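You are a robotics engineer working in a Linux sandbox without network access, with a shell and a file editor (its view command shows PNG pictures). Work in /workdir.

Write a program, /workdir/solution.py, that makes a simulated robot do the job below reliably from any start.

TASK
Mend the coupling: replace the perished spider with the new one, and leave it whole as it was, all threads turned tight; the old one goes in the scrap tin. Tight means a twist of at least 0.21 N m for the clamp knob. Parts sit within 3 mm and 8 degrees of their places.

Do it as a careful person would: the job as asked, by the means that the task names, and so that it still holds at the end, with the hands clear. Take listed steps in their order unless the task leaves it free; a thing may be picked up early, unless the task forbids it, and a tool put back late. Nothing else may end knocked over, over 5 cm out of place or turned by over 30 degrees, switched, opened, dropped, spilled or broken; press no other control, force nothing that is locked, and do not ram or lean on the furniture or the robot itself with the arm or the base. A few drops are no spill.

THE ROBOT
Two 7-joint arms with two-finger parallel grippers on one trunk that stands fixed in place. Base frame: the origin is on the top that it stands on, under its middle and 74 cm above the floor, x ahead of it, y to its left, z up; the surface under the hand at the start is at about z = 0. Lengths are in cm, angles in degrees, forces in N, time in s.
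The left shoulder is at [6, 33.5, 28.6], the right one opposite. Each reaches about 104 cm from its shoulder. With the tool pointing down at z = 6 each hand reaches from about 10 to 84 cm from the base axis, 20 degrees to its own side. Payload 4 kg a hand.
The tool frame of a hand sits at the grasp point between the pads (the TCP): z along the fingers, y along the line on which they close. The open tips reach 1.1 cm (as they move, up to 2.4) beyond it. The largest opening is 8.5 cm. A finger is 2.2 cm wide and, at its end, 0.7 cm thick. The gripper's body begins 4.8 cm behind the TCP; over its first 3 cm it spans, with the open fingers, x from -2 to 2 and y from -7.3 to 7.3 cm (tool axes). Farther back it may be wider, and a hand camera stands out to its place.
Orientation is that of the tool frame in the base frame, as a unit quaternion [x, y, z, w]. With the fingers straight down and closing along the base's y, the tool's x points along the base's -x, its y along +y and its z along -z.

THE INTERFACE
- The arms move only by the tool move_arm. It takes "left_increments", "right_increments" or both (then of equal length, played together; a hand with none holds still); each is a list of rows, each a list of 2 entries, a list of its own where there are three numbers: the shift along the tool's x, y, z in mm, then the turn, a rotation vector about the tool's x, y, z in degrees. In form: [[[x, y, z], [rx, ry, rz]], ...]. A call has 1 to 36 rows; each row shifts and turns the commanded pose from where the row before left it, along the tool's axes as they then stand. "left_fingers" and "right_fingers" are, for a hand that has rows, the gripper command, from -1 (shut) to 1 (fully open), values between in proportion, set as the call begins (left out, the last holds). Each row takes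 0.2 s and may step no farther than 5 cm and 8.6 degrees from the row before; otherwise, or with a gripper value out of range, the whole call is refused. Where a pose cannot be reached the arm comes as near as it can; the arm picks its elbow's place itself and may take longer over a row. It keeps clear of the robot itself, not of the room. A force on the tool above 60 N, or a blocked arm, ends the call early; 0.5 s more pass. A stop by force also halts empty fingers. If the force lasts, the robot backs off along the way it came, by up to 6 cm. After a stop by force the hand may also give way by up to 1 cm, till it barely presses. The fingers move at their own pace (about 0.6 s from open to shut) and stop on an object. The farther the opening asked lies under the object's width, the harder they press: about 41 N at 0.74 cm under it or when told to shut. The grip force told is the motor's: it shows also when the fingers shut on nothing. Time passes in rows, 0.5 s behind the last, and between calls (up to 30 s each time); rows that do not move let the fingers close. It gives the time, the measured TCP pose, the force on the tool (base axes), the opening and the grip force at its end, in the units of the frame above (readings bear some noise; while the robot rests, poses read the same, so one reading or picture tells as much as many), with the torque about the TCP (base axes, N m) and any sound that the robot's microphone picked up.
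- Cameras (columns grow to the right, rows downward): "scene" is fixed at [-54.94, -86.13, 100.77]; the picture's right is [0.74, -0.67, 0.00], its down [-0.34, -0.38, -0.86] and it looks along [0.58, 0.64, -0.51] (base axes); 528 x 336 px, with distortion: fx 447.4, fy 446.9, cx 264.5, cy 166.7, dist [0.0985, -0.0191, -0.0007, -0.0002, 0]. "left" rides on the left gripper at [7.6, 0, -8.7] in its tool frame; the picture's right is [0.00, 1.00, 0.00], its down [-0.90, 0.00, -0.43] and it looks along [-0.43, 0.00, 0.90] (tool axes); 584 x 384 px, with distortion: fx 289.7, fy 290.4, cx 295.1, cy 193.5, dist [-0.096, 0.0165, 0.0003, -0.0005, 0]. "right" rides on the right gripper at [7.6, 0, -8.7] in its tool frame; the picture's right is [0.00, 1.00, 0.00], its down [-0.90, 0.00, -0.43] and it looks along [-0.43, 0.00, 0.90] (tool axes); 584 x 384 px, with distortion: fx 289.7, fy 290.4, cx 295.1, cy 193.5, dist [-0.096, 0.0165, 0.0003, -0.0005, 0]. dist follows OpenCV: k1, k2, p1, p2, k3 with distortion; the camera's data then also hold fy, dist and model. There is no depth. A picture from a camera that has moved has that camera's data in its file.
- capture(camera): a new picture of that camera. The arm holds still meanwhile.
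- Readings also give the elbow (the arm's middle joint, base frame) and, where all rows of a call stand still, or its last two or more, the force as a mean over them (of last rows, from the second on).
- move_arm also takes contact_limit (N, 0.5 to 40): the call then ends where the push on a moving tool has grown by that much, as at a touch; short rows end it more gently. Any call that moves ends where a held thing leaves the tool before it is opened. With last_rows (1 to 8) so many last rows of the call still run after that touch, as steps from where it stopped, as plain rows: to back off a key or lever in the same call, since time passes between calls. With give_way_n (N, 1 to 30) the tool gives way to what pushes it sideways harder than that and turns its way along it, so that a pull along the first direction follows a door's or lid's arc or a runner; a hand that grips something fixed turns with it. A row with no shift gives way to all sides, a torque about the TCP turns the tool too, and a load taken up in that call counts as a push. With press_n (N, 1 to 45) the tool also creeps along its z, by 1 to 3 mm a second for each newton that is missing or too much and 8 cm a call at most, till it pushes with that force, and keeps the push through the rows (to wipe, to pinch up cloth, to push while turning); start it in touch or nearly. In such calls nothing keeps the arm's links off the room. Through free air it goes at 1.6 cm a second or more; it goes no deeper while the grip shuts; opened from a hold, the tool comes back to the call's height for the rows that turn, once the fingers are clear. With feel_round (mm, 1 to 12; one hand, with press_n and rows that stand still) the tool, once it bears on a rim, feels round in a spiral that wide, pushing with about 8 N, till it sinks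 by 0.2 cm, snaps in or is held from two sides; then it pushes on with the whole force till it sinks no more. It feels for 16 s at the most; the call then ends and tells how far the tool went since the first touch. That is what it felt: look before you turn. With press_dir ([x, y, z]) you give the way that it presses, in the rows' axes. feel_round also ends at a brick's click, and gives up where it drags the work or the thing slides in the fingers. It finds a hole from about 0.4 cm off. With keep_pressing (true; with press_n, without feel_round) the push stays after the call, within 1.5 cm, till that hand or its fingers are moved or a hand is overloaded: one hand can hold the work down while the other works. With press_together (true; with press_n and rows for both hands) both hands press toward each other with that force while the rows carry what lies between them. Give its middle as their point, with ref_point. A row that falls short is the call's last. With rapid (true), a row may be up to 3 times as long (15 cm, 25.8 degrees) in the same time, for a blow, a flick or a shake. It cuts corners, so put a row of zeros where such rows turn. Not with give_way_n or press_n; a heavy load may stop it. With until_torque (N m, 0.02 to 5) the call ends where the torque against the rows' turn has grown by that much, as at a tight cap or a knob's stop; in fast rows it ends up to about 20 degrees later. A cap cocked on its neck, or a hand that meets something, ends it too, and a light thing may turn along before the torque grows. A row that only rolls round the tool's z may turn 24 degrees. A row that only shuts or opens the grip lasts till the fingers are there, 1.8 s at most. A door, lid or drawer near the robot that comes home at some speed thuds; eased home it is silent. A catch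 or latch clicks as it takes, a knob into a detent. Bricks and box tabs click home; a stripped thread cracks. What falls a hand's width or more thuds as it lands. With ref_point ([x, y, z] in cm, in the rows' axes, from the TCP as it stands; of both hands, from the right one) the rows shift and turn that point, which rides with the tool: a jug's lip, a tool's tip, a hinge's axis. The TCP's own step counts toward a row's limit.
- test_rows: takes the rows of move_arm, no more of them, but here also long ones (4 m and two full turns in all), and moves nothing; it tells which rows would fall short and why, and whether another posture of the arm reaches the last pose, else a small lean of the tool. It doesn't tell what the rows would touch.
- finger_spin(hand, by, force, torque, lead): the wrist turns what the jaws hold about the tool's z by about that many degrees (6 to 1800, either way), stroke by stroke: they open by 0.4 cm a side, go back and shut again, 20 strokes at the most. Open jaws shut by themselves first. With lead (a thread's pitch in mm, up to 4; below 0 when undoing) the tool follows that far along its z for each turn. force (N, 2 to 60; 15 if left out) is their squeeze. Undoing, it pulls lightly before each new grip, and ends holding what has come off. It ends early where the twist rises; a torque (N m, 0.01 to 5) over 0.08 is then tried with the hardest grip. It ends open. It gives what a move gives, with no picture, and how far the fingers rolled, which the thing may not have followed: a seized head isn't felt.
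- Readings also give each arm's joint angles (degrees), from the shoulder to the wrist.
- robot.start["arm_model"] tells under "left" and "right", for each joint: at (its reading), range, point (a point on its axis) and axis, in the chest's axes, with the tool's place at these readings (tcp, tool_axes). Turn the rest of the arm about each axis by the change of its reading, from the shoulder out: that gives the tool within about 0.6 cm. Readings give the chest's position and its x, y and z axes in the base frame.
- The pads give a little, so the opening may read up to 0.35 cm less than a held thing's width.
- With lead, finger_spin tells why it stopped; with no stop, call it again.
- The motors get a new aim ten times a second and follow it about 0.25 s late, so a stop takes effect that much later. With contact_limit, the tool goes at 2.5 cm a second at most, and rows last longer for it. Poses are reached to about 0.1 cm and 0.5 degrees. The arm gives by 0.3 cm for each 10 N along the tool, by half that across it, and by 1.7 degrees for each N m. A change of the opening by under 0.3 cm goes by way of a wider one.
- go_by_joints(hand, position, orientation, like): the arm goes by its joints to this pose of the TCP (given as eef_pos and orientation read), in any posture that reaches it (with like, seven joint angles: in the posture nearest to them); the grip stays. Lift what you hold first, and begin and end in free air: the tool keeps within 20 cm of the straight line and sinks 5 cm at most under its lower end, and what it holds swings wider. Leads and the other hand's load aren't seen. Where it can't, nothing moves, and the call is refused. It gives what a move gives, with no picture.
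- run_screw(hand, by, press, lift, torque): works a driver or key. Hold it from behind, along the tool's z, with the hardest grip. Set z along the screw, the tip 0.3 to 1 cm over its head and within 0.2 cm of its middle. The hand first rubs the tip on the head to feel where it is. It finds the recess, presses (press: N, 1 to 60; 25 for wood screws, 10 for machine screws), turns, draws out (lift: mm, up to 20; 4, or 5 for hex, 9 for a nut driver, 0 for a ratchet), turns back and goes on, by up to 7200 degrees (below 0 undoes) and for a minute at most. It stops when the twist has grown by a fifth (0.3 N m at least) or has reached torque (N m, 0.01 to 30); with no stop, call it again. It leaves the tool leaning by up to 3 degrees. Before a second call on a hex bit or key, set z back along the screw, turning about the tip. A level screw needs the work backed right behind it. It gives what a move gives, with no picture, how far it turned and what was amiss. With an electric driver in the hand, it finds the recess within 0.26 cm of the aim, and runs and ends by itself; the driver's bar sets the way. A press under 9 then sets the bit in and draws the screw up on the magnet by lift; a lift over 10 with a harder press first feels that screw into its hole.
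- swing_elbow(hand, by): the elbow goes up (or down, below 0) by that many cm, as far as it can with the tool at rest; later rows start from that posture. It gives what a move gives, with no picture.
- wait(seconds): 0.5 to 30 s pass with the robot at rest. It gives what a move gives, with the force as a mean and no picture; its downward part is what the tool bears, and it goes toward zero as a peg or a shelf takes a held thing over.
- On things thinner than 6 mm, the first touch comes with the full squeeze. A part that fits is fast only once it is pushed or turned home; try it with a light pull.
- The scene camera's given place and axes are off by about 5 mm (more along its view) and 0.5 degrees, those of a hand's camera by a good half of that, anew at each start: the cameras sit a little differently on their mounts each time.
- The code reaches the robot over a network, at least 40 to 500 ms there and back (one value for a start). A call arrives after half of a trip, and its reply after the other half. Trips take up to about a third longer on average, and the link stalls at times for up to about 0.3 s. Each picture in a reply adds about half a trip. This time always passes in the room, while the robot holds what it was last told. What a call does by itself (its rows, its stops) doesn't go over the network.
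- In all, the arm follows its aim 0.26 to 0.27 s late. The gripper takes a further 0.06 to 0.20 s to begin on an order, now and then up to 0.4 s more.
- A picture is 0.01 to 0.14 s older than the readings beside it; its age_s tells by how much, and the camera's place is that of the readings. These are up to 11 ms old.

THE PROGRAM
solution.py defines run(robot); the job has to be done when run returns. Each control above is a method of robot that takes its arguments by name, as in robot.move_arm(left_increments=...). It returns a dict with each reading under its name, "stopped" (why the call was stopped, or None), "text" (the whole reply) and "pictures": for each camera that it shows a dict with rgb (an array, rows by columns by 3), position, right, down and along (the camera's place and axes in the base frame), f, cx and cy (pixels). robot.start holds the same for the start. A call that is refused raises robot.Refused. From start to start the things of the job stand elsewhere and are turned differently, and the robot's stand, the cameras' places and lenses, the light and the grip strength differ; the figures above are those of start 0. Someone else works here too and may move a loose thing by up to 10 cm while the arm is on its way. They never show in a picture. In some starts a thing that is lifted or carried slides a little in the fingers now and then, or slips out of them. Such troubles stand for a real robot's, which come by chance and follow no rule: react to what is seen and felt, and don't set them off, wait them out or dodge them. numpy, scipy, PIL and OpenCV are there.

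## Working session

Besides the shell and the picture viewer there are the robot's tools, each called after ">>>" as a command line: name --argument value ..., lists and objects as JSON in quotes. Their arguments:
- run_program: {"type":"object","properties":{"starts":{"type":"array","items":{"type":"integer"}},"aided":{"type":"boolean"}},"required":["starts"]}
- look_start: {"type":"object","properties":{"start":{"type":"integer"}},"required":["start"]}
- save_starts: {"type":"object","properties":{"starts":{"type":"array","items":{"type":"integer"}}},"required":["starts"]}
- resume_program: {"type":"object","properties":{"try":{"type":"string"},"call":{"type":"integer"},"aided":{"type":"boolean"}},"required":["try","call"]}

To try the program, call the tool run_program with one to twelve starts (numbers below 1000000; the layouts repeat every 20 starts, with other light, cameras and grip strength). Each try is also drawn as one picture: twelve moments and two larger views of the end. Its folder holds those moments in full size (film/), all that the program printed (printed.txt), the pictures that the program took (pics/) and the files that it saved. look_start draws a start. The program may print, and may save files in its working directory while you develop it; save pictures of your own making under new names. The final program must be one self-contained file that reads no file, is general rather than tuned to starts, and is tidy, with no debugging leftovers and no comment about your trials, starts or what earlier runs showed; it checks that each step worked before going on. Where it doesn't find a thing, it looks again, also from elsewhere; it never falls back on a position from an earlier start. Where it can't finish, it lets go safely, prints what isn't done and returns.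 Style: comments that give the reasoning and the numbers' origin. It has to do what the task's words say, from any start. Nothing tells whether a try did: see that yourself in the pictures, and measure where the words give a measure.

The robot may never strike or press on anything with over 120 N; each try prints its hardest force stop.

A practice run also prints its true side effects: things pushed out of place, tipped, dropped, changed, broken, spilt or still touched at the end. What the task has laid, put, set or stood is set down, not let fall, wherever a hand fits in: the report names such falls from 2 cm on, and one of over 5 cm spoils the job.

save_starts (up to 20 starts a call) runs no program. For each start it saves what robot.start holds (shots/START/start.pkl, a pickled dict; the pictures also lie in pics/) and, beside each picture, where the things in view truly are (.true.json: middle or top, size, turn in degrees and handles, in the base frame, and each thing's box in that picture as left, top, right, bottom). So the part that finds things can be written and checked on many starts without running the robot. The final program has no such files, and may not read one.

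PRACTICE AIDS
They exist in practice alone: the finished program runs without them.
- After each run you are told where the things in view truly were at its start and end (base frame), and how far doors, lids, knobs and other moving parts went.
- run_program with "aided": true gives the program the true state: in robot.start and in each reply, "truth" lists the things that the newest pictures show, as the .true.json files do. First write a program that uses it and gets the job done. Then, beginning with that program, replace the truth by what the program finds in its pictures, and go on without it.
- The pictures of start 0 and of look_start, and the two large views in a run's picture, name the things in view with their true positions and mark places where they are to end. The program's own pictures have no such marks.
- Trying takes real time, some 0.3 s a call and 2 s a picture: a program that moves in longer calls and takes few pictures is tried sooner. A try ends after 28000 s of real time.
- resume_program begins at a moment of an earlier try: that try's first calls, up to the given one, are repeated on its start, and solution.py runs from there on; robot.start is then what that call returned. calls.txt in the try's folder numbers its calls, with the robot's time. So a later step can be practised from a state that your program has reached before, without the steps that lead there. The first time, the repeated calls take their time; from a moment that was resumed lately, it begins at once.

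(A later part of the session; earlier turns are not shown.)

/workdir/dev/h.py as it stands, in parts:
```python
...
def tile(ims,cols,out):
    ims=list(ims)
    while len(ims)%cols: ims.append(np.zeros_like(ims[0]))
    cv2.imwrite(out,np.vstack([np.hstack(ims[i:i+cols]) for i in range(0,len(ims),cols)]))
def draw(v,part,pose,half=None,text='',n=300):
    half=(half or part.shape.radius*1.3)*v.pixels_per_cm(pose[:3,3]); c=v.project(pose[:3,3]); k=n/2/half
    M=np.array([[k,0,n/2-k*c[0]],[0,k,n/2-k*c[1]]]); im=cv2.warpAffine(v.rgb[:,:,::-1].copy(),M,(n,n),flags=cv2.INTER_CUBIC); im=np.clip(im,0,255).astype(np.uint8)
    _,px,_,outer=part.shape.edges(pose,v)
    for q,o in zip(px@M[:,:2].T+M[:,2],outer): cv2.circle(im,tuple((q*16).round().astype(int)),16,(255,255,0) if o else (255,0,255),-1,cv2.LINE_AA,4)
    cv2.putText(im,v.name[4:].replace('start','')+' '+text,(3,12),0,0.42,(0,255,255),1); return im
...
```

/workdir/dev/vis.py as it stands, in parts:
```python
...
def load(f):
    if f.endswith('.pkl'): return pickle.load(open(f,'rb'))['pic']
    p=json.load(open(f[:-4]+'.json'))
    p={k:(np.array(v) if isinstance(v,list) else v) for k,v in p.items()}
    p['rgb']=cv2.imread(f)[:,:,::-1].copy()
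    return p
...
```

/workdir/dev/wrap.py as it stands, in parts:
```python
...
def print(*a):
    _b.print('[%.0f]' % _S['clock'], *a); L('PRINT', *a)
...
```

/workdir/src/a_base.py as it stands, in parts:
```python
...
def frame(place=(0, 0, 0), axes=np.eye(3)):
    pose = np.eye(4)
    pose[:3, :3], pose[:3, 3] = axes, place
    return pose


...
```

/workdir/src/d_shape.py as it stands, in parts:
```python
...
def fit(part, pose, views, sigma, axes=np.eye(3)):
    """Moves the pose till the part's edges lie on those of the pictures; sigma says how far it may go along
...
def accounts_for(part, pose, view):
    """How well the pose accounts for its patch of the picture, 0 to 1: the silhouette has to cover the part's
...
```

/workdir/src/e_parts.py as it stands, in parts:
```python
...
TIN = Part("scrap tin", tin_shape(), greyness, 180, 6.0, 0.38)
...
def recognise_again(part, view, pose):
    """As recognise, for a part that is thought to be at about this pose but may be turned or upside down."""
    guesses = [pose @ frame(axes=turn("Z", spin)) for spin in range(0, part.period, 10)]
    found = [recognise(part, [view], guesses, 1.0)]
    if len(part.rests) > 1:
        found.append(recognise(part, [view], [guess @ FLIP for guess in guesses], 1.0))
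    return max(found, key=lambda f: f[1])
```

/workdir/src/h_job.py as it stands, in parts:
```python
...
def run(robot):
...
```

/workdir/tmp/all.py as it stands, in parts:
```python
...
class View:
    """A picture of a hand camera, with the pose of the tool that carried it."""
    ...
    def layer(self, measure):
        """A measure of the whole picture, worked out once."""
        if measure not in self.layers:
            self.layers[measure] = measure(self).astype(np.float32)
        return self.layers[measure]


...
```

>>> run_program --starts '[1,7,8,13,14,15,18,4]' --aided true

```text
start 1: the program ran to its end; ended at 702 s after 372 calls; force stops 0; side effects: none; picture: runs/017_start1/film.png
truly, at the start (base frame, cm): new spider middle [17.8, 17.2, 2.1], turned -136.0 degrees; pulley hub middle [29.5, 29.0, 11.3], turned -90.0 degrees; clamp knob middle [29.5, 29.0, 14.6], turned -90.0 degrees; perished spider middle [29.5, 29.0, 9.9], turned -90.0 degrees; cpl scrap top [38.0, 9.0, 1.8], turned -90.0 degrees; lid middle [62.5, -8.0, 17.3], turned -90.0 degrees; scrap tin middle [38.0, 9.0, 2.8], turned -90.0 degrees; spray can middle [62.5, -8.0, 8.9], turned -90.0 degrees; coupling leaflet middle [57.0, 27.4, 13.3], turned -92.0 degrees; oil pump middle [29.5, 29.0, 7.8], turned -90.0 degrees; ear defenders middle [56.5, -24.0, 4.1], turned -110.0 degrees; coupling board middle [29.5, 29.0, 1.3], turned -90.0 degrees
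truly, at the end (base frame, cm): new spider middle [29.5, 29.0, 9.9], turned -90.0 degrees; pulley hub middle [29.5, 29.0, 11.3], turned -90.0 degrees; clamp knob middle [29.5, 29.0, 14.6], turned -46.0 degrees; perished spider middle [37.7, 9.1, 2.5], turned -180.0 degrees; cpl scrap top [38.0, 9.0, 1.8], turned -90.0 degrees; oil pump middle [29.5, 29.0, 7.8], turned -90.0 degrees; coupling leaflet middle [57.0, 27.4, 13.3], turned -92.0 degrees; coupling board middle [29.5, 29.0, 1.3], turned -90.0 degrees; scrap tin middle [38.0, 9.0, 2.8], turned -90.0 degrees
[367] Trying again: the scrap tin is not where it was expected.
[379] Trying again: something is in the way of the perished spider.
[689] The knob is tightened to 0.37 N m.
[702] The coupling is mended.
[702] calls 372 views 61 cpu 83

start 7: the program ran to its end; ended at 679 s after 342 calls; force stops 0; side effects: none; picture: runs/017_start7/film.png
truly, at the start (base frame, cm): new spider middle [20.4, 15.3, 2.1], turned -8.0 degrees; pulley hub middle [29.5, 29.0, 11.3], turned -90.0 degrees; clamp knob middle [29.5, 29.0, 14.6], turned -90.0 degrees; perished spider middle [29.5, 29.0, 9.9], turned -90.0 degrees; cpl scrap top [38.0, 9.0, 1.8], turned -90.0 degrees; lid middle [62.5, -8.0, 17.3], turned -90.0 degrees; scrap tin middle [38.0, 9.0, 2.8], turned -90.0 degrees; spray can middle [62.5, -8.0, 8.9], turned -90.0 degrees; coupling leaflet middle [57.6, 29.5, 13.3], turned -92.0 degrees; oil pump middle [29.5, 29.0, 7.8], turned -90.0 degrees; ear defenders middle [56.5, -24.0, 4.1], turned -110.0 degrees; flask cup middle [61.5, 87.0, 23.2], turned -90.0 degrees; coupling board middle [29.5, 29.0, 1.3], turned -90.0 degrees
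truly, at the end (base frame, cm): new spider middle [29.5, 28.9, 9.9], turned 30.0 degrees; pulley hub middle [29.5, 29.0, 11.3], turned 150.0 degrees; clamp knob middle [29.5, 29.0, 14.6], turned -50.0 degrees; perished spider middle [38.3, 9.1, 2.5], turned -90.0 degrees; cpl scrap top [38.0, 9.0, 1.8], turned -90.0 degrees; oil pump middle [29.5, 29.0, 7.8], turned -90.0 degrees; coupling leaflet middle [57.6, 29.5, 13.3], turned -92.0 degrees; coupling board middle [29.5, 29.0, 1.3], turned -90.0 degrees; scrap tin middle [38.0, 9.0, 2.8], turned -90.0 degrees
[379] Trying again: the new spider has left the fingers.
[664] The knob is tightened to 0.44 N m.
[679] The coupling is mended.
[679] calls 342 views 54 cpu 74

start 8: the program ran to its end; ended at 99 s after 61 calls; force stops 0; side effects: none; picture: runs/017_start8/film.png
truly, at the start (base frame, cm): new spider middle [28.5, -38.2, 2.1], turned 76.0 degrees; pulley hub middle [34.5, -26.0, 11.3], turned -90.0 degrees; clamp knob middle [34.5, -26.0, 14.6], turned -90.0 degrees; perished spider middle [34.5, -26.0, 9.9], turned -90.0 degrees; cpl scrap top [38.5, -51.1, 1.8], turned 19.0 degrees; scrap tin middle [38.5, -51.1, 2.8], turned 19.0 degrees; oil pump middle [34.5, -26.0, 7.8], turned -90.0 degrees; coupling leaflet middle [61.9, -29.5, 13.3], turned -91.0 degrees; lid middle [67.5, -63.0, 17.3], turned -90.0 degrees; coupling board middle [34.5, -26.0, 1.3], turned -90.0 degrees
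truly, at the end (base frame, cm): new spider middle [28.5, -38.2, 2.1], turned 76.0 degrees; pulley hub middle [34.5, -26.0, 11.3], turned -90.0 degrees; clamp knob middle [34.5, -26.0, 14.6], turned -90.0 degrees; perished spider middle [34.5, -26.0, 9.9], turned -90.0 degrees; cpl scrap top [38.5, -51.1, 1.8], turned 19.0 degrees; oil pump middle [34.5, -26.0, 7.8], turned -90.0 degrees; flask cup middle [66.5, 32.0, 23.2], turned -90.0 degrees; coupling board middle [34.5, -26.0, 1.3], turned -90.0 degrees; coupling leaflet middle [61.9, -29.5, 13.3], turned -91.0 degrees; scrap tin middle [38.5, -51.1, 2.8], turned 19.0 degrees; vacuum flask middle [66.5, 32.0, 12.7], turned -90.0 degrees
[17] Trying again: a move through free air failed: stopped in row 5 (left hand): the arm was blocked (upper arm on something outside); the commanded pose is now the measured one.
[29] Trying again: a move through free air failed: stopped in row 5 (left hand): the arm was blocked (upper arm on something outside); the commanded pose is now the measured one.
[40] Trying again: a move through free air failed: stopped in row 6 (left hand): the arm was blocked (forearm on something outside); the commanded pose is now the measured one.
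[52] Trying again: a move through free air failed: stopped in row 6 (left hand): the arm was blocked (forearm on something outside); the commanded pose is now the measured one.
[64] Trying again: a move through free air failed: stopped in row 6 (left hand): the arm was blocked (forearm on something outside); the commanded pose is now the measured one.
[76] Trying again: a move through free air failed: stopped in row 6 (left hand): the arm was blocked (forearm on something outside); the commanded pose is now the measured one.
[88] Trying again: a move through free air failed: stopped in row 6 (left hand): the arm was blocked (forearm on something outside); the commanded pose is now the measured one.
[99] Trying again: a move through free air failed: stopped in row 6 (left hand): the arm was blocked (forearm on something outside); the commanded pose is now the measured one.
[99] Not done: find the pump; find the new spider; find the scrap tin; take off the clamp knob; take off the pulley hub; see how the jaws stand; put the perished spider in the scrap tin; fit the new spider; fit the pulley hub; screw the clamp knob tight; check the scrap tin; bring the hand clear.
[99] calls 61 views 15 cpu 40

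start 13: the program ran to its end; ended at 1158 s after 432 calls; force stops 0; side effects: none; picture: runs/017_start13/film.png
truly, at the start (base frame, cm): new spider middle [18.9, 25.0, 2.1], turned 99.0 degrees; pulley hub middle [29.5, 29.0, 11.3], turned -90.0 degrees; clamp knob middle [29.5, 29.0, 14.6], turned -90.0 degrees; perished spider middle [29.5, 29.0, 9.9], turned -90.0 degrees; cpl scrap top [38.0, 9.0, 1.8], turned -90.0 degrees; lid middle [62.5, -8.0, 17.3], turned -90.0 degrees; scrap tin middle [38.0, 9.0, 2.8], turned -90.0 degrees; spray can middle [62.5, -8.0, 8.9], turned -90.0 degrees; oil pump middle [29.5, 29.0, 7.8], turned -90.0 degrees; ear defenders middle [56.5, -24.0, 4.1], turned -110.0 degrees; coupling board middle [29.5, 29.0, 1.3], turned -90.0 degrees; coupling leaflet middle [57.2, 29.2, 13.3], turned -91.0 degrees
truly, at the end (base frame, cm): new spider middle [29.5, 29.0, 9.9], turned 90.0 degrees; pulley hub middle [29.5, 29.0, 11.3], turned -90.0 degrees; clamp knob middle [29.5, 29.0, 14.6], turned -50.0 degrees; perished spider middle [38.2, 9.0, 2.5], turned -90.0 degrees; cpl scrap top [38.0, 9.0, 1.8], turned -90.0 degrees; oil pump middle [29.5, 29.0, 7.8], turned -90.0 degrees; coupling leaflet middle [57.2, 29.2, 13.3], turned -91.0 degrees; coupling board middle [29.5, 29.0, 1.3], turned -90.0 degrees; scrap tin middle [38.0, 9.0, 2.8], turned -90.0 degrees
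[371] Trying again: the pulley hub has left the fingers.
[428] Trying again: the pulley hub is not where it was expected.
[490] Trying again: the pulley hub is not where it was expected.
[551] Trying again: the pulley hub is not where it was expected.
[612] Trying again: the pulley hub is not where it was expected.
[673] Trying again: the pulley hub is not where it was expected.
[733] Trying again: the pulley hub is not where it was expected.
[1141] The knob is tightened to 0.34 N m.
[1158] The coupling is mended.
[1158] calls 432 views 89 cpu 359

start 14: the program ran to its end; ended at 108 s after 61 calls; force stops 0; side effects: none; picture: runs/017_start14/film.png
truly, at the start (base frame, cm): new spider middle [21.1, -33.2, 2.1], turned 103.0 degrees; pulley hub middle [29.5, -21.0, 11.3], turned -90.0 degrees; clamp knob middle [29.5, -21.0, 14.6], turned -90.0 degrees; perished spider middle [29.5, -21.0, 9.9], turned -90.0 degrees; cpl scrap top [35.3, -43.9, 1.8], turned 50.0 degrees; lid middle [62.5, -58.0, 17.3], turned -90.0 degrees; spray can middle [62.5, -58.0, 8.9], turned -90.0 degrees; scrap tin middle [35.3, -43.9, 2.8], turned 50.0 degrees; ear defenders middle [56.5, -74.0, 4.1], turned -110.0 degrees; coupling leaflet middle [56.8, -19.9, 13.3], turned -90.0 degrees
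truly, at the end (base frame, cm): new spider middle [21.1, -33.2, 2.1], turned 103.0 degrees; pulley hub middle [29.5, -21.0, 11.3], turned -90.0 degrees; clamp knob middle [29.5, -21.0, 14.6], turned -90.0 degrees; perished spider middle [29.5, -21.0, 9.9], turned -90.0 degrees; cpl scrap top [35.3, -43.9, 1.8], turned 50.0 degrees; oil pump middle [29.5, -21.0, 7.8], turned -90.0 degrees; coupling leaflet middle [56.8, -19.9, 13.3], turned -90.0 degrees; scrap tin middle [35.3, -43.9, 2.8], turned 50.0 degrees; coupling board middle [29.5, -21.0, 1.3], turned -90.0 degrees; lid middle [62.5, -58.0, 17.3], turned -90.0 degrees
[18] Trying again: a move through free air failed: stopped in row 7 (left hand): the arm was blocked (hand on something outside); the commanded pose is now the measured one.
[31] Trying again: a move through free air failed: stopped in row 8 (left hand): the arm was blocked (forearm on something outside); the commanded pose is now the measured one.
[44] Trying again: a move through free air failed: stopped in row 7 (left hand): the arm was blocked (forearm on something outside); the commanded pose is now the measured one.
[57] Trying again: a move through free air failed: stopped in row 8 (left hand): the arm was blocked (forearm on something outside); the commanded pose is now the measured one.
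[70] Trying again: a move through free air failed: stopped in row 7 (left hand): the arm was blocked (forearm on something outside); the commanded pose is now the measured one.
[83] Trying again: a move through free air failed: stopped in row 8 (left hand): the arm was blocked (forearm on something outside); the commanded pose is now the measured one.
[95] Trying again: a move through free air failed: stopped in row 8 (left hand): the arm was blocked (forearm on something outside); the commanded pose is now the measured one.
[108] Trying again: a move through free air failed: stopped in row 8 (left hand): the arm was blocked (forearm on something outside); the commanded pose is now the measured one.
[108] Not done: find the pump; find the new spider; find the scrap tin; take off the clamp knob; take off the pulley hub; see how the jaws stand; put the perished spider in the scrap tin; fit the new spider; fit the pulley hub; screw the clamp knob tight; check the scrap tin; bring the hand clear.
[108] calls 61 views 15 cpu 41

start 15: the program ran to its end; ended at 625 s after 336 calls; force stops 0; side effects: none; picture: runs/017_start15/film.png
truly, at the start (base frame, cm): new spider middle [21.5, 16.3, 2.1], turned 76.0 degrees; pulley hub middle [29.5, 29.0, 11.3], turned -90.0 degrees; clamp knob middle [29.5, 29.0, 14.6], turned -90.0 degrees; perished spider middle [29.5, 29.0, 9.9], turned -90.0 degrees; cpl scrap top [38.0, 9.0, 1.8], turned -90.0 degrees; oil pump middle [29.5, 29.0, 7.8], turned -90.0 degrees; coupling leaflet middle [57.8, 27.7, 13.3], turned -90.0 degrees; lid middle [62.5, -8.0, 17.3], turned -90.0 degrees; scrap tin middle [38.0, 9.0, 2.8], turned -90.0 degrees; coupling board middle [29.5, 29.0, 1.3], turned -90.0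 degrees; spray can middle [62.5, -8.0, 8.9], turned -90.0 degrees
truly, at the end (base frame, cm): new spider middle [29.5, 29.0, 9.9], turned 89.0 degrees; pulley hub middle [29.5, 29.0, 11.3], turned -92.0 degrees; clamp knob middle [29.5, 29.0, 14.6], turned -40.0 degrees; perished spider middle [37.8, 9.3, 2.5], turned -89.0 degrees; cpl scrap top [38.0, 9.0, 1.8], turned -90.0 degrees; oil pump middle [29.5, 29.0, 7.8], turned -90.0 degrees; coupling leaflet middle [57.8, 27.7, 13.3], turned -90.0 degrees; coupling board middle [29.5, 29.0, 1.3], turned -90.0 degrees; scrap tin middle [38.0, 9.0, 2.8], turned -90.0 degrees
[70] Trying again: no clear way to a viewpoint.
[611] The knob is tightened to 0.36 N m.
[625] The coupling is mended.
[625] calls 336 views 57 cpu 80

start 18: the program ran to its end; ended at 642 s after 340 calls; force stops 0; side effects: none; picture: runs/017_start18/film.png
truly, at the start (base frame, cm): new spider middle [19.1, 20.7, 2.1], turned -24.0 degrees; pulley hub middle [29.5, 29.0, 11.3], turned -90.0 degrees; clamp knob middle [29.5, 29.0, 14.6], turned -90.0 degrees; perished spider middle [29.5, 29.0, 9.9], turned -90.0 degrees; cpl scrap top [38.0, 9.0, 1.8], turned -90.0 degrees; scrap tin middle [38.0, 9.0, 2.8], turned -90.0 degrees; lid middle [62.5, -8.0, 17.3], turned -90.0 degrees; oil pump middle [29.5, 29.0, 7.8], turned -90.0 degrees; coupling leaflet middle [58.1, 26.9, 13.3], turned -92.0 degrees; spray can middle [62.5, -8.0, 8.9], turned -90.0 degrees; coupling board middle [29.5, 29.0, 1.3], turned -90.0 degrees; ear defenders middle [56.5, -24.0, 4.1], turned -110.0 degrees
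truly, at the end (base frame, cm): new spider middle [29.4, 29.0, 9.9], turned -30.0 degrees; pulley hub middle [29.4, 28.9, 11.3], turned -90.0 degrees; clamp knob middle [29.5, 29.0, 14.6], turned -44.0 degrees; perished spider middle [38.0, 8.9, 2.5], turned -150.0 degrees; cpl scrap top [38.0, 9.0, 1.8], turned -90.0 degrees; oil pump middle [29.5, 29.0, 7.8], turned -90.0 degrees; coupling leaflet middle [58.1, 26.9, 13.3], turned -92.0 degrees; coupling board middle [29.5, 29.0, 1.3], turned -90.0 degrees; scrap tin middle [38.0, 9.0, 2.8], turned -90.0 degrees
[629] The knob is tightened to 0.35 N m.
[642] The coupling is mended.
[642] calls 340 views 53 cpu 72

start 4: the program ran to its end; ended at 572 s after 294 calls; force stops 0; side effects: none; picture: runs/017_start4/film.png
truly, at the start (base frame, cm): new spider middle [39.1, 23.0, 2.1], turned 100.0 degrees; pulley hub middle [29.5, 29.0, 11.3], turned -90.0 degrees; clamp knob middle [29.5, 29.0, 14.6], turned -90.0 degrees; perished spider middle [29.5, 29.0, 9.9], turned -90.0 degrees; cpl scrap top [38.0, 9.0, 1.8], turned -90.0 degrees; lid middle [62.5, -8.0, 17.3], turned -90.0 degrees; flask cup middle [61.5, 87.0, 23.2], turned -90.0 degrees; spray can middle [62.5, -8.0, 8.9], turned -90.0 degrees; scrap tin middle [38.0, 9.0, 2.8], turned -90.0 degrees; enamel mug middle [57.5, 76.0, 4.0], turned -140.0 degrees; vacuum flask middle [61.5, 87.0, 12.7], turned -90.0 degrees; coupling leaflet middle [56.3, 39.2, 13.3], turned -90.0 degrees; ear defenders middle [56.5, -24.0, 4.1], turned -110.0 degrees
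truly, at the end (base frame, cm): new spider middle [29.5, 28.9, 9.9], turned 30.0 degrees; pulley hub middle [29.5, 28.9, 11.3], turned -90.0 degrees; clamp knob middle [29.5, 29.0, 14.6], turned -47.0 degrees; perished spider middle [37.9, 8.8, 2.5], turned -91.0 degrees; cpl scrap top [38.0, 9.0, 1.8], turned -90.0 degrees; oil pump middle [29.5, 29.0, 7.8], turned -90.0 degrees; coupling leaflet middle [56.3, 39.2, 13.3], turned -90.0 degrees; coupling board middle [29.5, 29.0, 1.3], turned -90.0 degrees; scrap tin middle [38.0, 9.0, 2.8], turned -90.0 degrees
[558] The knob is tightened to 0.40 N m.
[572] The coupling is mended.
[572] calls 294 views 43 cpu 61
```

```bash
cd /workdir; head -12 runs/017_start8/log.txt | sed 's/  */ /g' | cut -c1-250; head -12 runs/017_start14/log.txt | sed 's/  */ /g' | cut -c1-250; ls runs/017_start8/film; python3 - <<'E'
import pickle,numpy as np
for s in range(20):
    d=pickle.load(open(f'shots/{s}/start.pkl','rb'))
    print(s, np.round(d['pictures']['scene']['position']), d['left_eef_pos'], d['right_eef_pos'])
E
```

```text
 0.0 0 > survey
 6.0 1 . l 27 [34.94 30.05 38.04] yaw -180 lean [-0.2 -0.2] f [ 0.7 0.3 -0.6] tz -0.02 w 8.51 q7 -11 
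 12.0 2 . r 27 [ 35.03 -30.04 37.97] yaw 180 lean [0. 0.1] f [-0.4 -0.7 -1. ] tz -0.01 w 8.52 q7 -6 
 12.8 3 . r 1 [ 34.93 -30. 37.98] yaw -180 lean [-0. 0.1] f [ 0.4 -0.6 -0.5] tz -0.02 w 8.52 q7 -5 
 12.8 4 * view 1
 17.3 5 . l 10 [33.8 37.64 37.83] yaw 180 lean [0.5 0.6] f [-2.3 -6.5 0.6] tz 0.19 w 8.43 q7 1 stopped in row 5 (left hand): the arm was blocked (upper arm on something outside); the commanded pose is now the measured one 
 17.3 5 PRINT Trying again: a move through free air failed: stopped in row 5 (left hand): the arm was blocked (upper arm on something outside); the commanded pose is now the measured one.
 17.3 5 > survey
 18.1 6 . r 1 [ 35.01 -29.92 37.97] yaw 180 lean [0.1 0.1] f [-0.1 0.1 -0.2] tz 0.01 w 8.52 q7 -6 
 19.5 7 . l 4 [34.92 30.16 38.2 ] yaw 180 lean [-0.5 -0.1] f [-0.4 0.4 0.2] tz -0.01 w 8.52 q7 -9 
 20.2 8 . l 1 [34.99 30.02 37.98] yaw -180 lean [-0.3 -0.1] f [-0.5 0.4 0.4] tz 0.06 w 8.52 q7 -10 
 20.2 9 * view 2
 0.0 0 > survey
 6.1 1 . l 27 [34.95 29.99 38.04] yaw 180 lean [0.1 0.2] f [ 0.4 -0.5 0.2] tz 0.01 w 8.53 q7 -7 
 11.9 2 . r 26 [ 35.07 -29.87 37.93] yaw 180 lean [-0. -0.1] f [ 0.9 -0.1 -0.1] tz -0.01 w 8.54 q7 -7 
 12.8 3 . r 1 [ 35.04 -30.07 38.06] yaw 180 lean [-0. -0.1] f [ 0.3 -0.9 0.2] tz -0.02 w 8.54 q7 -7 
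 12.8 4 * view 1
 17.9 5 . l 10 [33.15 42.42 38.62] yaw 180 lean [-2.9 -1.9] f [ 0.1 -6.9 0.6] tz 0.04 w 8.46 q7 17 stopped in row 7 (left hand): the arm was blocked (hand on something outside); the commanded pose is now the measured one 
 17.9 5 PRINT Trying again: a move through free air failed: stopped in row 7 (left hand): the arm was blocked (hand on something outside); the commanded pose is now the measured one.
 17.9 5 > survey
 18.8 6 . r 1 [ 34.97 -29.97 37.95] yaw 180 lean [-0. -0.1] f [0.1 0.2 0.4] tz -0.03 w 8.54 q7 -7 
 20.6 7 . l 6 [35.1 30.19 38.13] yaw -180 lean [-1. -0.] f [-0.3 1. 1.1] tz 0.0 w 8.52 q7 -6 
 21.5 8 . l 1 [35. 29.89 38.06] yaw 180 lean [0.1 0.2] f [-0.6 0.2 0. ] tz 0.0 w 8.52 q7 -8 
 21.5 9 * view 2
00_0s.png
01_12s.png
02_17s.png
03_30s.png
04_40s.png
05_47s.png
06_59s.png
07_64s.png
08_76s.png
09_88s.png
10_94s.png
11_99s.png
0 [-55. -86. 101.] [42.46, 45.89, 34.64] [45.93, 2.32, 37.4]
1 [-40. -59.  81.] [40.06, 48.1, 42.64] [37.61, 1.33, 34.74]
2 [ -0. -95.  46.] [35.96, 40.75, 43.86] [37.58, -1.89, 31.42]
3 [-34. -34.  35.] [42.38, 45.02, 37.63] [37.53, 2.76, 35.51]
4 [-25. -33.  35.] [42.06, 64.74, 33.83] [45.95, 2.05, 36.13]
5 [-57. -53.  47.] [41.94, 56.09, 36.93] [37.59, 1.41, 31.39]
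6 [-11. -46.  48.] [35.2, 41.39, 42.16] [37.1, 6.29, 31.41]
7 [-42. -65.  60.] [41.44, 50.74, 37.71] [37.54, 2.19, 35.1]
8 [ -36. -125.   46.] [45.6, -5.88, 37.82] [34.1, -52.61, 39.23]
9 [-23. -41.  46.] [31.81, 44.03, 44.01] [37.3, 4.79, 31.41]
10 [-34. -63.  69.] [30.53, 44.95, 41.79] [37.46, 3.49, 31.41]
11 [-31. -37.  45.] [30.6, 44.9, 42.34] [37.58, 1.83, 31.45]
12 [-18.  87.  43.] [38.96, 42.24, 34.17] [37.64, 0.15, 31.4]
13 [ -7. -32.  82.] [31.61, 33.39, 41.0] [37.63, 0.27, 31.4]
14 [-20.  38.  56.] [37.61, -0.81, 44.39] [44.16, -51.65, 38.68]
15 [-40. -68.  65.] [37.94, 38.97, 35.35] [37.26, 5.1, 38.79]
16 [-23. -41.  52.] [33.17, 43.03, 43.65] [36.91, 7.16, 40.32]
17 [-5. 85. 69.] [42.12, 46.43, 36.02] [37.21, 5.6, 31.42]
18 [-33. -34.  45.] [42.92, 45.71, 36.75] [37.16, 5.99, 31.41]
19 [-14. -45.  50.] [41.95, 49.97, 41.67] [36.98, 7.03, 34.79]
```

View /workdir/runs/017_start8/film.png

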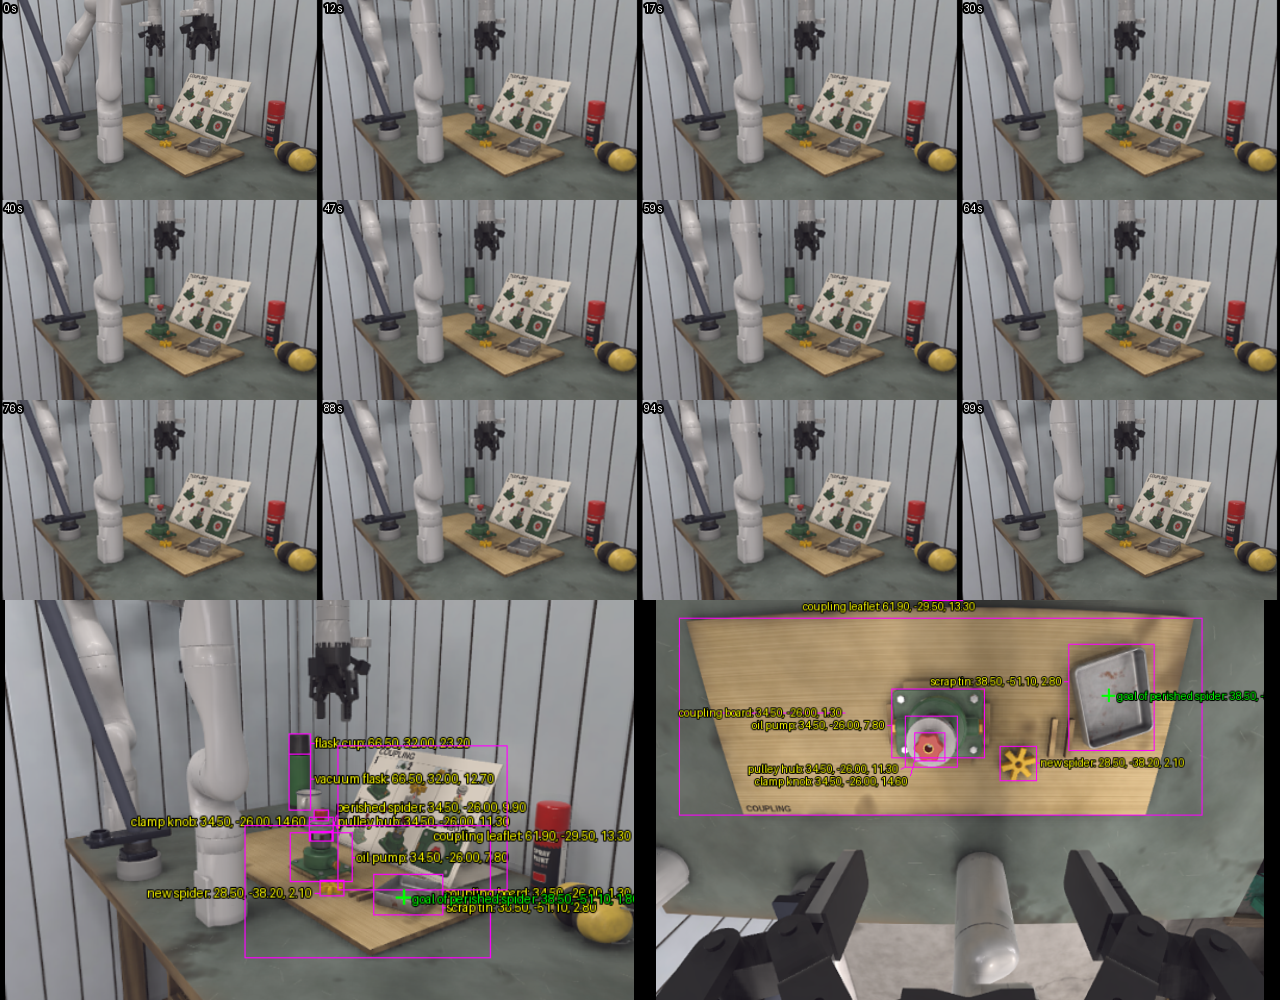

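```bash
cd /workdir; cat > dev/lg.sh <<'E'
#!/bin/bash
# lg.sh run from to [m]: log without (or with) the moves
awk -v a=$2 -v b=$3 '$1>=a && $1<=b' /workdir/runs/$1/log.txt | { [ -n "$4" ] && cat || grep -v "^ *[0-9.]* *[0-9]* *\. [lr]"; } | grep -v "> approach\|> wind_up\|> locate\|> confirm\|> check_grip\|> follow_pump\|= adjust\|> look_at\|> lift" | sed 's/  */ /g; s/ cpu [0-9.]*$//; s/stopped in row \([0-9]*\) ([a-z]* hand)/STOP\1/; s/the force on the tool changed.*/force/; s/ guesses -> / /' | cut -c1-${W:-175}
E
chmod +x dev/lg.sh; dev/lg.sh 017_start1 305 400; echo; dev/lg.sh 017_start15 40 85
```

```text
 320.5 172 * view 30
 320.5 172 = recognise pulley hub 1 views 12 [29.61 28.99 17.1 ] yaw -149.5 tilt 0.3 score 0.71
 320.5 172 = recognise pulley hub 1 views 12 [28.47 29.39 17.16] yaw 126.0 tilt 179.0 score 0.40
 320.5 172 < check_grip grip [0.03 0.01 2.12] axis [ 0.01 0. -1. ] world [29.61 28.99 17.1 ] yaw -149.5 tilt 0.2 TRUE [29.6, 29.0, 17.0] yaw -90.0 tilt 0
 320.5 172 > set_down
 328.0 174 < approach [27.5 56.97 5.47] lean [ 0.39 -0.4 ]
 335.2 178 * view 31
 335.2 178 = recognise pulley hub 1 views 12 [27.45 56.87 3.37] yaw -89.9 tilt 0.5 score 0.86
 335.2 178 = recognise pulley hub 1 views 12 [26.93 56.57 4.42] yaw -35.2 tilt 167.8 score 0.48
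 335.2 178 < confirm [27.44 56.88 3.37] yaw -90.4 tilt 0.0 TRUE [27.5, 56.9, 3.5] yaw -31.0 tilt 0
 335.2 178 < locate [27.44 56.88 3.37] yaw -90.4 tilt 0.0 TRUE [27.5, 56.9, 3.5] yaw -31.0 tilt 0
 335.2 178 > read_jaws
 342.1 180 < approach [29.48 29. 18.5 ] lean [ 0. -0.]
 343.1 182 * view 32
 343.1 182 < follow_pump [29.48 28.93 1.4 ] yaw -0.0 tilt 0.0 TRUE [29.5, 29.0, 7.8]
 343.1 182 = recognise perished spider 1 views 6 [29.55 28.96 10. ] yaw -0.1 tilt 0.8 score 0.61
 343.1 182 < confirm [29.54 28.97 9.97] yaw 0.1 tilt 0.0 TRUE [29.5, 29.0, 9.9] yaw -90.0 tilt 0
 343.1 182 < read_jaws 30.108417302018605
 343.1 182 > scrap
 343.1 182 > pick perished spider
 343.1 182 < locate [29.54 28.97 9.97] yaw 0.1 tilt 0.0 TRUE [29.5, 29.0, 9.9] yaw -90.0 tilt 0
 347.0 184 < approach [29.54 28.97 11.73] lean [-0. -0.]
 348.4 186 * view 33
 348.4 186 = recognise perished spider 1 views 6 [29.51 29. 9.94] yaw -0.0 tilt 1.4 score 0.60
 348.4 186 < confirm [29.51 29. 9.93] yaw -0.0 tilt 0.0 TRUE [29.5, 29.0, 9.9] yaw -90.0 tilt 0
 362.9 193 * view 34
 362.9 193 = recognise perished spider 1 views 6 [29.56 29.01 15.94] yaw 0.1 tilt 0.3 score 0.58
 362.9 193 < check_grip grip [-0.02 0. 1.55] axis [-0. -0. -1.] world [29.56 29.02 15.94] yaw 0.1 tilt 0.1 TRUE [29.5, 29.0, 15.8] yaw -90.0 tilt 0
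 362.9 193 < locate [38.01 8.95 2.88] yaw -0.0 tilt 0.0 TRUE [38.0, 9.0, 2.8] yaw -90.0 tilt 0
 367.4 195 < approach [38.01 8.95 19.5 ] lean [ 0. -0.]
 367.4 196 * view 35
 367.4 196 = recognise scrap tin 1 views 18 [38.45 8.72 2.8 ] yaw 172.3 tilt 3.3 score 0.37
 367.4 196 PRINT Trying again: the scrap tin is not where it was expected.
 373.7 197 > set_down
 376.8 199 < approach [37.47 2.92 3.6 ] lean [0.06 0.06]
 379.1 200 PRINT Trying again: something is in the way of the perished spider.
 384.1 201 > set_down
 388.3 203 < approach [25.47 -1.08 3.6 ] lean [0.08 0.04]
 395.4 207 * view 36
 395.4 207 = recognise perished spider 1 views 6 [25.44 -1.05 2.17] yaw -90.5 tilt 0.4 score 0.70
 395.4 207 < confirm [25.44 -1.04 2.17] yaw -90.5 tilt 0.0 TRUE [25.4, -1.0, 2.1] yaw 180.0 tilt 0
 395.4 207 > scrap
 395.4 207 > pick perished spider
 395.4 207 < locate [25.44 -1.04 2.17] yaw -90.5 tilt 0.0 TRUE [25.4, -1.0, 2.1] yaw 180.0 tilt 0
 397.3 209 < approach [25.44 -1.04 3.93] lean [ 0. -0.]
 398.1 211 * view 37
 398.1 211 = recognise perished spider 1 views 6 [25.43 -1.07 2.22] yaw -90.4 tilt 0.6 score 0.70
 398.1 211 < confirm [25.43 -1.07 2.21] yaw -90.3 tilt 0.0 TRUE [25.4, -1.0, 2.1] yaw 180.0 tilt 0

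 45.5 25 < approach [29.24 28.66 38. ] lean [ 0. -0.]
 45.5 26 * view 8
 48.5 28 < approach [29.24 28.66 38. ] lean [ 0. -0.]
 48.5 29 * view 9
 52.4 31 < approach [21.72 16.52 19.5 ] lean [ 0. -0.]
 52.4 32 * view 10
 56.2 34 < approach [21.72 16.52 19.5 ] lean [ 0. -0.]
 56.2 35 * view 11
 56.2 35 = recognise new spider 2 views 162 [21.49 16.28 2.07] yaw 45.5 tilt 0.4 score 0.81
 56.2 35 < locate [21.49 16.27 2.07] yaw 45.6 tilt 0.0 TRUE [21.5, 16.3, 2.1] yaw 76.0 tilt 0
 66.9 37 < approach [21.66 16.54 38. ] lean [ 0. -0.]
 66.9 38 * view 12
 69.9 40 < approach [21.66 16.54 38. ] lean [ 0. -0.]
 69.9 41 * view 13
 69.9 42 . test left hand would fall short: row 11, 12, 13, 14, 15, 16, 17, 18, 19 (row 11: the arm would meet the robot's body; short by 2.3 cm and 10.0 degrees; another post
 69.9 43 . test left hand would fall short: row 20, 21, 22, 23, 24, 25, 26, 27, 28, 30, 31, 32, 33, 34, 35 (row 20: the arm would meet the robot's body; short by 0.7 cm and 3.
 69.9 44 . test left hand would fall short: row 20, 21, 22, 23, 24, 25, 26, 27, 28, 30, 31, 32, 33, 34 (row 20: the arm would meet the robot's body; short by 0.7 cm and 3.0 de
 69.9 44 PRINT Trying again: no clear way to a viewpoint.
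 73.2 46 < approach [21.61 16.56 38. ] lean [ 0. -0.]
 73.2 47 * view 14
 76.2 49 < approach [21.61 16.56 38. ] lean [ 0. -0.]
 76.2 50 * view 15
```

```bash
cd /workdir; dev/lg.sh 017_start13 355 430; echo ...; dev/lg.sh 017_start13 733 960 | grep -v "< approach"
```

```text
 370.9 159 PRINT Trying again: the pulley hub has left the fingers.
 370.9 159 > put_aside pulley hub
 370.9 159 > pick pulley hub
 375.0 161 < approach [29.55 29.01 38. ] lean [ 0. -0.]
 376.6 163 * view 30
 381.1 165 < approach [29.55 29.01 38. ] lean [ 0. -0.]
 381.1 166 * view 31
 385.9 168 < approach [29.56 29.02 23.9 ] lean [ 0. -0.]
 385.9 169 * view 32
 391.2 171 < approach [29.56 29.02 23.9 ] lean [ 0. -0.]
 391.2 172 * view 33
 391.2 172 = recognise pulley hub 2 views 642 [29.52 28.94 15.21] yaw 84.4 tilt 177.7 score 0.54
 391.2 172 = recognise pulley hub 2 views 642 [29.53 28.95 15.27] yaw 82.0 tilt 178.6 score 0.54
 391.2 172 = recognise pulley hub 2 views 642 [29.36 29.35 5.16] yaw 112.1 tilt 15.0 score 0.36
 391.2 172 < locate [29.55 28.94 15.28] yaw 85.1 tilt 180.0 TRUE [29.5, 29.0, 12.7] yaw -101.0 tilt 0
 426.6 174 < approach [29.96 28.91 15.21] lean [ 2.05 23.91]
 428.1 176 * view 34
 428.1 176 = recognise pulley hub 1 views 12 [29.64 28.93 15.37] yaw 17.9 tilt 179.4 score 0.46
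 428.1 176 = recognise pulley hub 1 views 12 [30.89 28.79 15.36] yaw -2.6 tilt 1.1 score 0.22
 428.1 176 PRINT Trying again: the pulley hub is not where it was expected.
 428.1 176 > put_aside pulley hub
 428.1 176 > pick pulley hub
...
 733.4 261 * view 59
 733.4 261 = recognise pulley hub 1 views 12 [30.6 28.76 15.02] yaw 123.9 tilt 178.1 score 0.34
 733.4 261 = recognise pulley hub 1 views 12 [31.07 28.49 15.29] yaw 83.2 tilt 1.0 score 0.22
 733.4 261 PRINT Trying again: the pulley hub is not where it was expected.
 733.4 261 > put_aside pulley hub
 733.4 261 > pick pulley hub
 742.8 265 * view 60
 747.1 268 * view 61
 752.0 271 * view 62
 757.1 274 * view 63
 757.1 274 = recognise pulley hub 2 views 642 [29.49 28.96 15.14] yaw 81.2 tilt 177.0 score 0.54
 757.1 274 = recognise pulley hub 2 views 642 [29.54 28.96 12.61] yaw 33.3 tilt 0.3 score 0.79
 757.1 274 = recognise pulley hub 2 views 642 [28.83 29.68 4.29] yaw 84.6 tilt 24.7 score 0.36
 757.1 274 < locate [29.53 28.96 12.6 ] yaw 32.5 tilt 0.0 TRUE [29.5, 29.0, 12.7] yaw -101.0 tilt 0
 793.5 278 * view 64
 793.5 278 = recognise pulley hub 1 views 12 [29.6 28.91 12.77] yaw 80.0 tilt 1.0 score 0.81
 793.5 278 = recognise pulley hub 1 views 12 [28.68 29.36 12.35] yaw 83.2 tilt 175.1 score 0.44
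 793.5 278 < confirm [29.61 28.92 12.78] yaw 79.4 tilt 0.0 TRUE [29.5, 29.0, 12.7] yaw -101.0 tilt 0
 810.1 283 * view 65
 810.1 283 = recognise pulley hub 1 views 12 [29.52 28.97 17.17] yaw 79.0 tilt 0.5 score 0.69
 810.1 283 = recognise pulley hub 1 views 12 [29.19 29.05 17.33] yaw -177.5 tilt 177.4 score 0.31
 810.1 283 < check_grip grip [-0.09 0. 2.16] axis [ 0.01 -0. -1. ] world [29.53 28.97 17.19] yaw 78.8 tilt 0.3 TRUE [29.5, 29.0, 17.0] yaw -101.0 tilt 0
 810.1 283 > set_down
 827.2 289 * view 66
 827.2 289 = recognise pulley hub 1 views 12 [27.58 57.03 3.58] yaw 136.9 tilt 1.2 score 0.84
 827.2 289 = recognise pulley hub 1 views 12 [27.07 56.73 4.73] yaw -101.6 tilt 177.1 score 0.49
 827.2 289 < confirm [27.49 56.94 3.42] yaw 136.7 tilt 0.0 TRUE [27.6, 57.0, 3.5] yaw -44.0 tilt 0
 827.2 289 < locate [27.49 56.94 3.42] yaw 136.7 tilt 0.0 TRUE [27.6, 57.0, 3.5] yaw -44.0 tilt 0
 827.2 289 > read_jaws
 836.7 293 * view 67
 836.7 293 < follow_pump [29.46 28.95 1.4 ] yaw -0.1 tilt 0.0 TRUE [29.5, 29.0, 7.8]
 836.7 293 = recognise perished spider 1 views 6 [29.54 28.96 9.98] yaw -0.3 tilt 2.1 score 0.58
 836.7 293 < confirm [29.54 28.96 10.01] yaw 0.3 tilt 0.0 TRUE [29.5, 29.0, 9.9] yaw -90.0 tilt 0
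 836.7 293 < read_jaws 30.396510933279206
 836.7 293 > scrap
 836.7 293 > pick perished spider
 836.7 293 < locate [29.54 28.96 10.01] yaw 0.3 tilt 0.0 TRUE [29.5, 29.0, 9.9] yaw -90.0 tilt 0
 842.5 297 * view 68
 842.5 297 = recognise perished spider 1 views 6 [29.54 28.99 9.96] yaw -0.1 tilt 1.1 score 0.59
 842.5 297 < confirm [29.54 28.99 9.96] yaw -0.1 tilt 0.0 TRUE [29.5, 29.0, 9.9] yaw -90.0 tilt 0
 857.2 302 * view 69
 857.2 302 = recognise perished spider 1 views 6 [29.44 29.03 15.81] yaw -0.3 tilt 1.3 score 0.55
 857.2 302 < check_grip grip [-0.09 0. 1.7 ] axis [ 0. -0. -1.] world [29.48 29. 15.86] yaw -0.1 tilt 0.3 TRUE [29.5, 29.0, 15.8] yaw -90.0 tilt 0
 857.2 302 < locate [38.01 8.93 2.91] yaw 0.0 tilt 0.0 TRUE [38.0, 9.0, 2.8] yaw -90.0 tilt 0
 861.9 305 * view 70
 861.9 305 = recognise scrap tin 1 views 18 [38. 8.97 2.9 ] yaw 0.1 tilt 0.6 score 0.56
 861.9 305 < confirm [38.01 8.97 2.92] yaw 0.1 tilt 0.0 TRUE [38.0, 9.0, 2.8] yaw -90.0 tilt 0
 861.9 305 > set_down
 875.8 311 * view 71
 875.8 311 = recognise perished spider 1 views 6 [38.17 9. 2.54] yaw -0.4 tilt 0.9 score 0.75
 875.8 311 < confirm [38.18 9. 2.54] yaw -0.4 tilt 0.0 TRUE [38.2, 9.0, 2.5] yaw -90.0 tilt 0
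 882.2 315 * view 72
 882.2 315 = recognise scrap tin 1 views 18 [38.02 8.95 2.91] yaw -0.0 tilt 0.1 score 0.56
 882.2 315 < confirm [38.02 8.95 2.92] yaw -0.0 tilt 0.0 TRUE [38.0, 9.0, 2.8] yaw -90.0 tilt 0
 882.2 315 < locate [38.18 9. 2.54] yaw -0.4 tilt 0.0 TRUE [38.2, 9.0, 2.5] yaw -90.0 tilt 0
 882.2 315 > fit_on_shaft new spider 60.3965109332792
 882.2 315 > fetch new spider
 882.2 315 > pick new spider
 882.2 315 < locate [18.85 25.01 2.05] yaw 8.8 tilt 0.0 TRUE [18.9, 25.0, 2.1] yaw 99.0 tilt 0
 889.9 319 * view 73
 889.9 319 = recognise new spider 1 views 6 [18.97 24.96 2.17] yaw 8.9 tilt 0.4 score 0.76
 889.9 319 < confirm [18.98 24.96 2.18] yaw 8.9 tilt 0.0 TRUE [18.9, 25.0, 2.1] yaw 99.0 tilt 0
 904.3 324 * view 74
 904.3 324 = recognise new spider 1 views 6 [19.08 24.97 5.28] yaw 8.9 tilt 0.3 score 0.72
 904.3 324 < check_grip grip [ 0.07 -0. 1.98] axis [-0.4 0. -0.91] world [19.08 24.97 5.28] yaw 9.0 tilt 0.4 TRUE [19.0, 25.0, 5.1] yaw 99.0 tilt 0
 904.3 324 > over_shaft
 909.6 326 > align
 909.6 327 * view 75
 909.6 327 = recognise new spider 1 views 6 [29.35 28.89 15.42] yaw -0.0 tilt 2.7 score 0.70
 909.6 327 < check_grip grip [ 0.04 -0. 2.58] axis [-0.41 0. -0.91] world [29.13 29.01 15.28] yaw 0.1 tilt 0.1 TRUE [29.3, 28.9, 15.3] yaw 90.0 tilt 3
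 909.6 327 < follow_pump [29.51 28.96 1.4 ] yaw -0.1 tilt 0.0 TRUE [29.5, 29.0, 7.8]
 912.0 329 * view 76
 912.0 329 = recognise new spider 1 views 6 [29.73 28.88 15.41] yaw 0.1 tilt 2.6 score 0.70
 912.0 329 < check_grip grip [ 0.23 -0.01 2.34] axis [-0.41 0. -0.91] world [29.75 28.87 15.43] yaw 0.1 tilt 0.2 TRUE [29.7, 28.9, 15.3] yaw 90.0 tilt 3
 912.0 329 < follow_pump [29.47 28.97 1.4 ] yaw -0.1 tilt 0.0 TRUE [29.5, 29.0, 7.8]
 914.5 331 * view 77
 914.5 331 = recognise new spider 1 views 6 [29.47 29.02 15.25] yaw 60.6 tilt 2.7 score 0.70
 914.5 331 < check_grip grip [ 0.24 -0. 2.34] axis [-0.41 0. -0.91] world [29.49 29. 15.27] yaw 60.7 tilt 0.4 TRUE [29.5, 29.0, 15.1] yaw 91.0 tilt 3
 914.5 331 < follow_pump [29.48 29.01 1.4 ] yaw 0.1 tilt 0.0 TRUE [29.5, 29.0, 7.8]
 924.3 334 > check_seated new spider 0.5
 924.3 335 * view 78
 924.3 335 = recognise new spider 1 views 6 [29.56 28.95 10.01] yaw 60.3 tilt 0.3 score 0.66
 924.3 335 < confirm [29.57 28.95 10.01] yaw 60.4 tilt 0.0 TRUE [29.5, 29.0, 9.9] yaw 91.0 tilt 0
 924.3 335 > fit_on_shaft pulley hub 90.3965109332792
 924.3 335 > fetch pulley hub
 924.3 335 > pick pulley hub
 924.3 335 < locate [27.49 56.94 3.42] yaw 136.7 tilt 0.0 TRUE [27.5, 57.0, 3.5] yaw -44.0 tilt 0
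 933.3 339 * view 79
 933.3 339 = recognise pulley hub 1 views 12 [27.56 57.04 3.58] yaw -138.0 tilt 1.1 score 0.83
 933.3 339 = recognise pulley hub 1 views 12 [27.03 56.74 4.71] yaw -103.5 tilt 177.3 score 0.47
 933.3 339 < confirm [27.49 56.96 3.46] yaw -137.5 tilt 0.0 TRUE [27.5, 57.0, 3.5] yaw -44.0 tilt 0
 950.2 344 * view 80
 950.2 344 = recognise pulley hub 1 views 12 [27.56 57.03 6.56] yaw -103.2 tilt 0.5 score 0.71
 950.2 344 = recognise pulley hub 1 views 12 [26.69 56.12 6.63] yaw -46.4 tilt 177.8 score 0.41
 950.2 344 < check_grip grip [0.1 0. 2. ] axis [ 0.01 0. -1. ] world [27.56 57.03 6.56] yaw -103.1 tilt 0.3 TRUE [27.5, 57.0, 6.4] yaw -44.0 tilt 0
 950.2 344 > over_shaft
 958.9 346 > align
 958.9 347 * view 81
 958.9 347 = recognise pulley hub 1 views 12 [29.39 28.96 17.07] yaw -150.5 tilt 0.4 score 0.74
 958.9 347 = recognise pulley hub 1 views 12 [28.21 28.99 17.23] yaw -148.6 tilt 177.6 score 0.39
 958.9 347 < check_grip grip [ 0.09 -0. 2.01] axis [ 0.01 0. -1. ] world [29.41 28.96 17.08] yaw -150.5 tilt 0.1 TRUE [29.4, 29.0, 17.0] yaw -90.0 tilt 0
 958.9 347 < follow_pump [29.46 28.91 1.4 ] yaw -0.1 tilt 0.0 TRUE [29.5, 29.0, 7.8]
```

```bash
cd /workdir; cat >> dev/h.py <<'E'
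def vv(run, n):
    d=pickle.load(open('runs/%s/v%03d.pkl'%(run,n),'rb'))
    pic=dict(rgb=cv2.imdecode(d['png'],1),f=d['focal'][0],fy=d['focal'][1],cx=d['centre'][0],cy=d['centre'][1],dist=d['dist'])
    v=View(pic,d['tool'],d['mount'],d['opening'],d['balance']); v.truth=d['truth']; v.name='    '+run.replace('_start','s')+' v%d'%n; v.d=d
    return v
def bgr(v): return np.clip(v.rgb[:,:,::-1],0,255).astype(np.uint8).copy()
E
OMP_NUM_THREADS=1 python3 - <<'E'
exec(open('dev/h.py').read())
v=vv('017_start1',35); v2=vv('017_start13',32)
p=frame((38.01,8.95,2.88))
r=recognise_again(TIN,v,p); print(r[1], r[0][:3,3])
f=fit(TIN,p,[v],[1,1,.5,10,10,15]); print(f[1], f[0][:3,3], accounts_for(TIN,f[0],v))
g=cv2.cvtColor((v.layer(greyness)*255).astype(np.uint8),cv2.COLOR_GRAY2BGR)
tile([bgr(v),g,cv2.resize(draw(v,TIN,f[0],n=384),(584,384)),bgr(v2)],2,'tmp/a.png')
E
```

```text
0.3706399381276404 [38.441  8.719  2.785]
0.7183970808417725 [37.898  8.952  2.732] 0.4091903567314148
```

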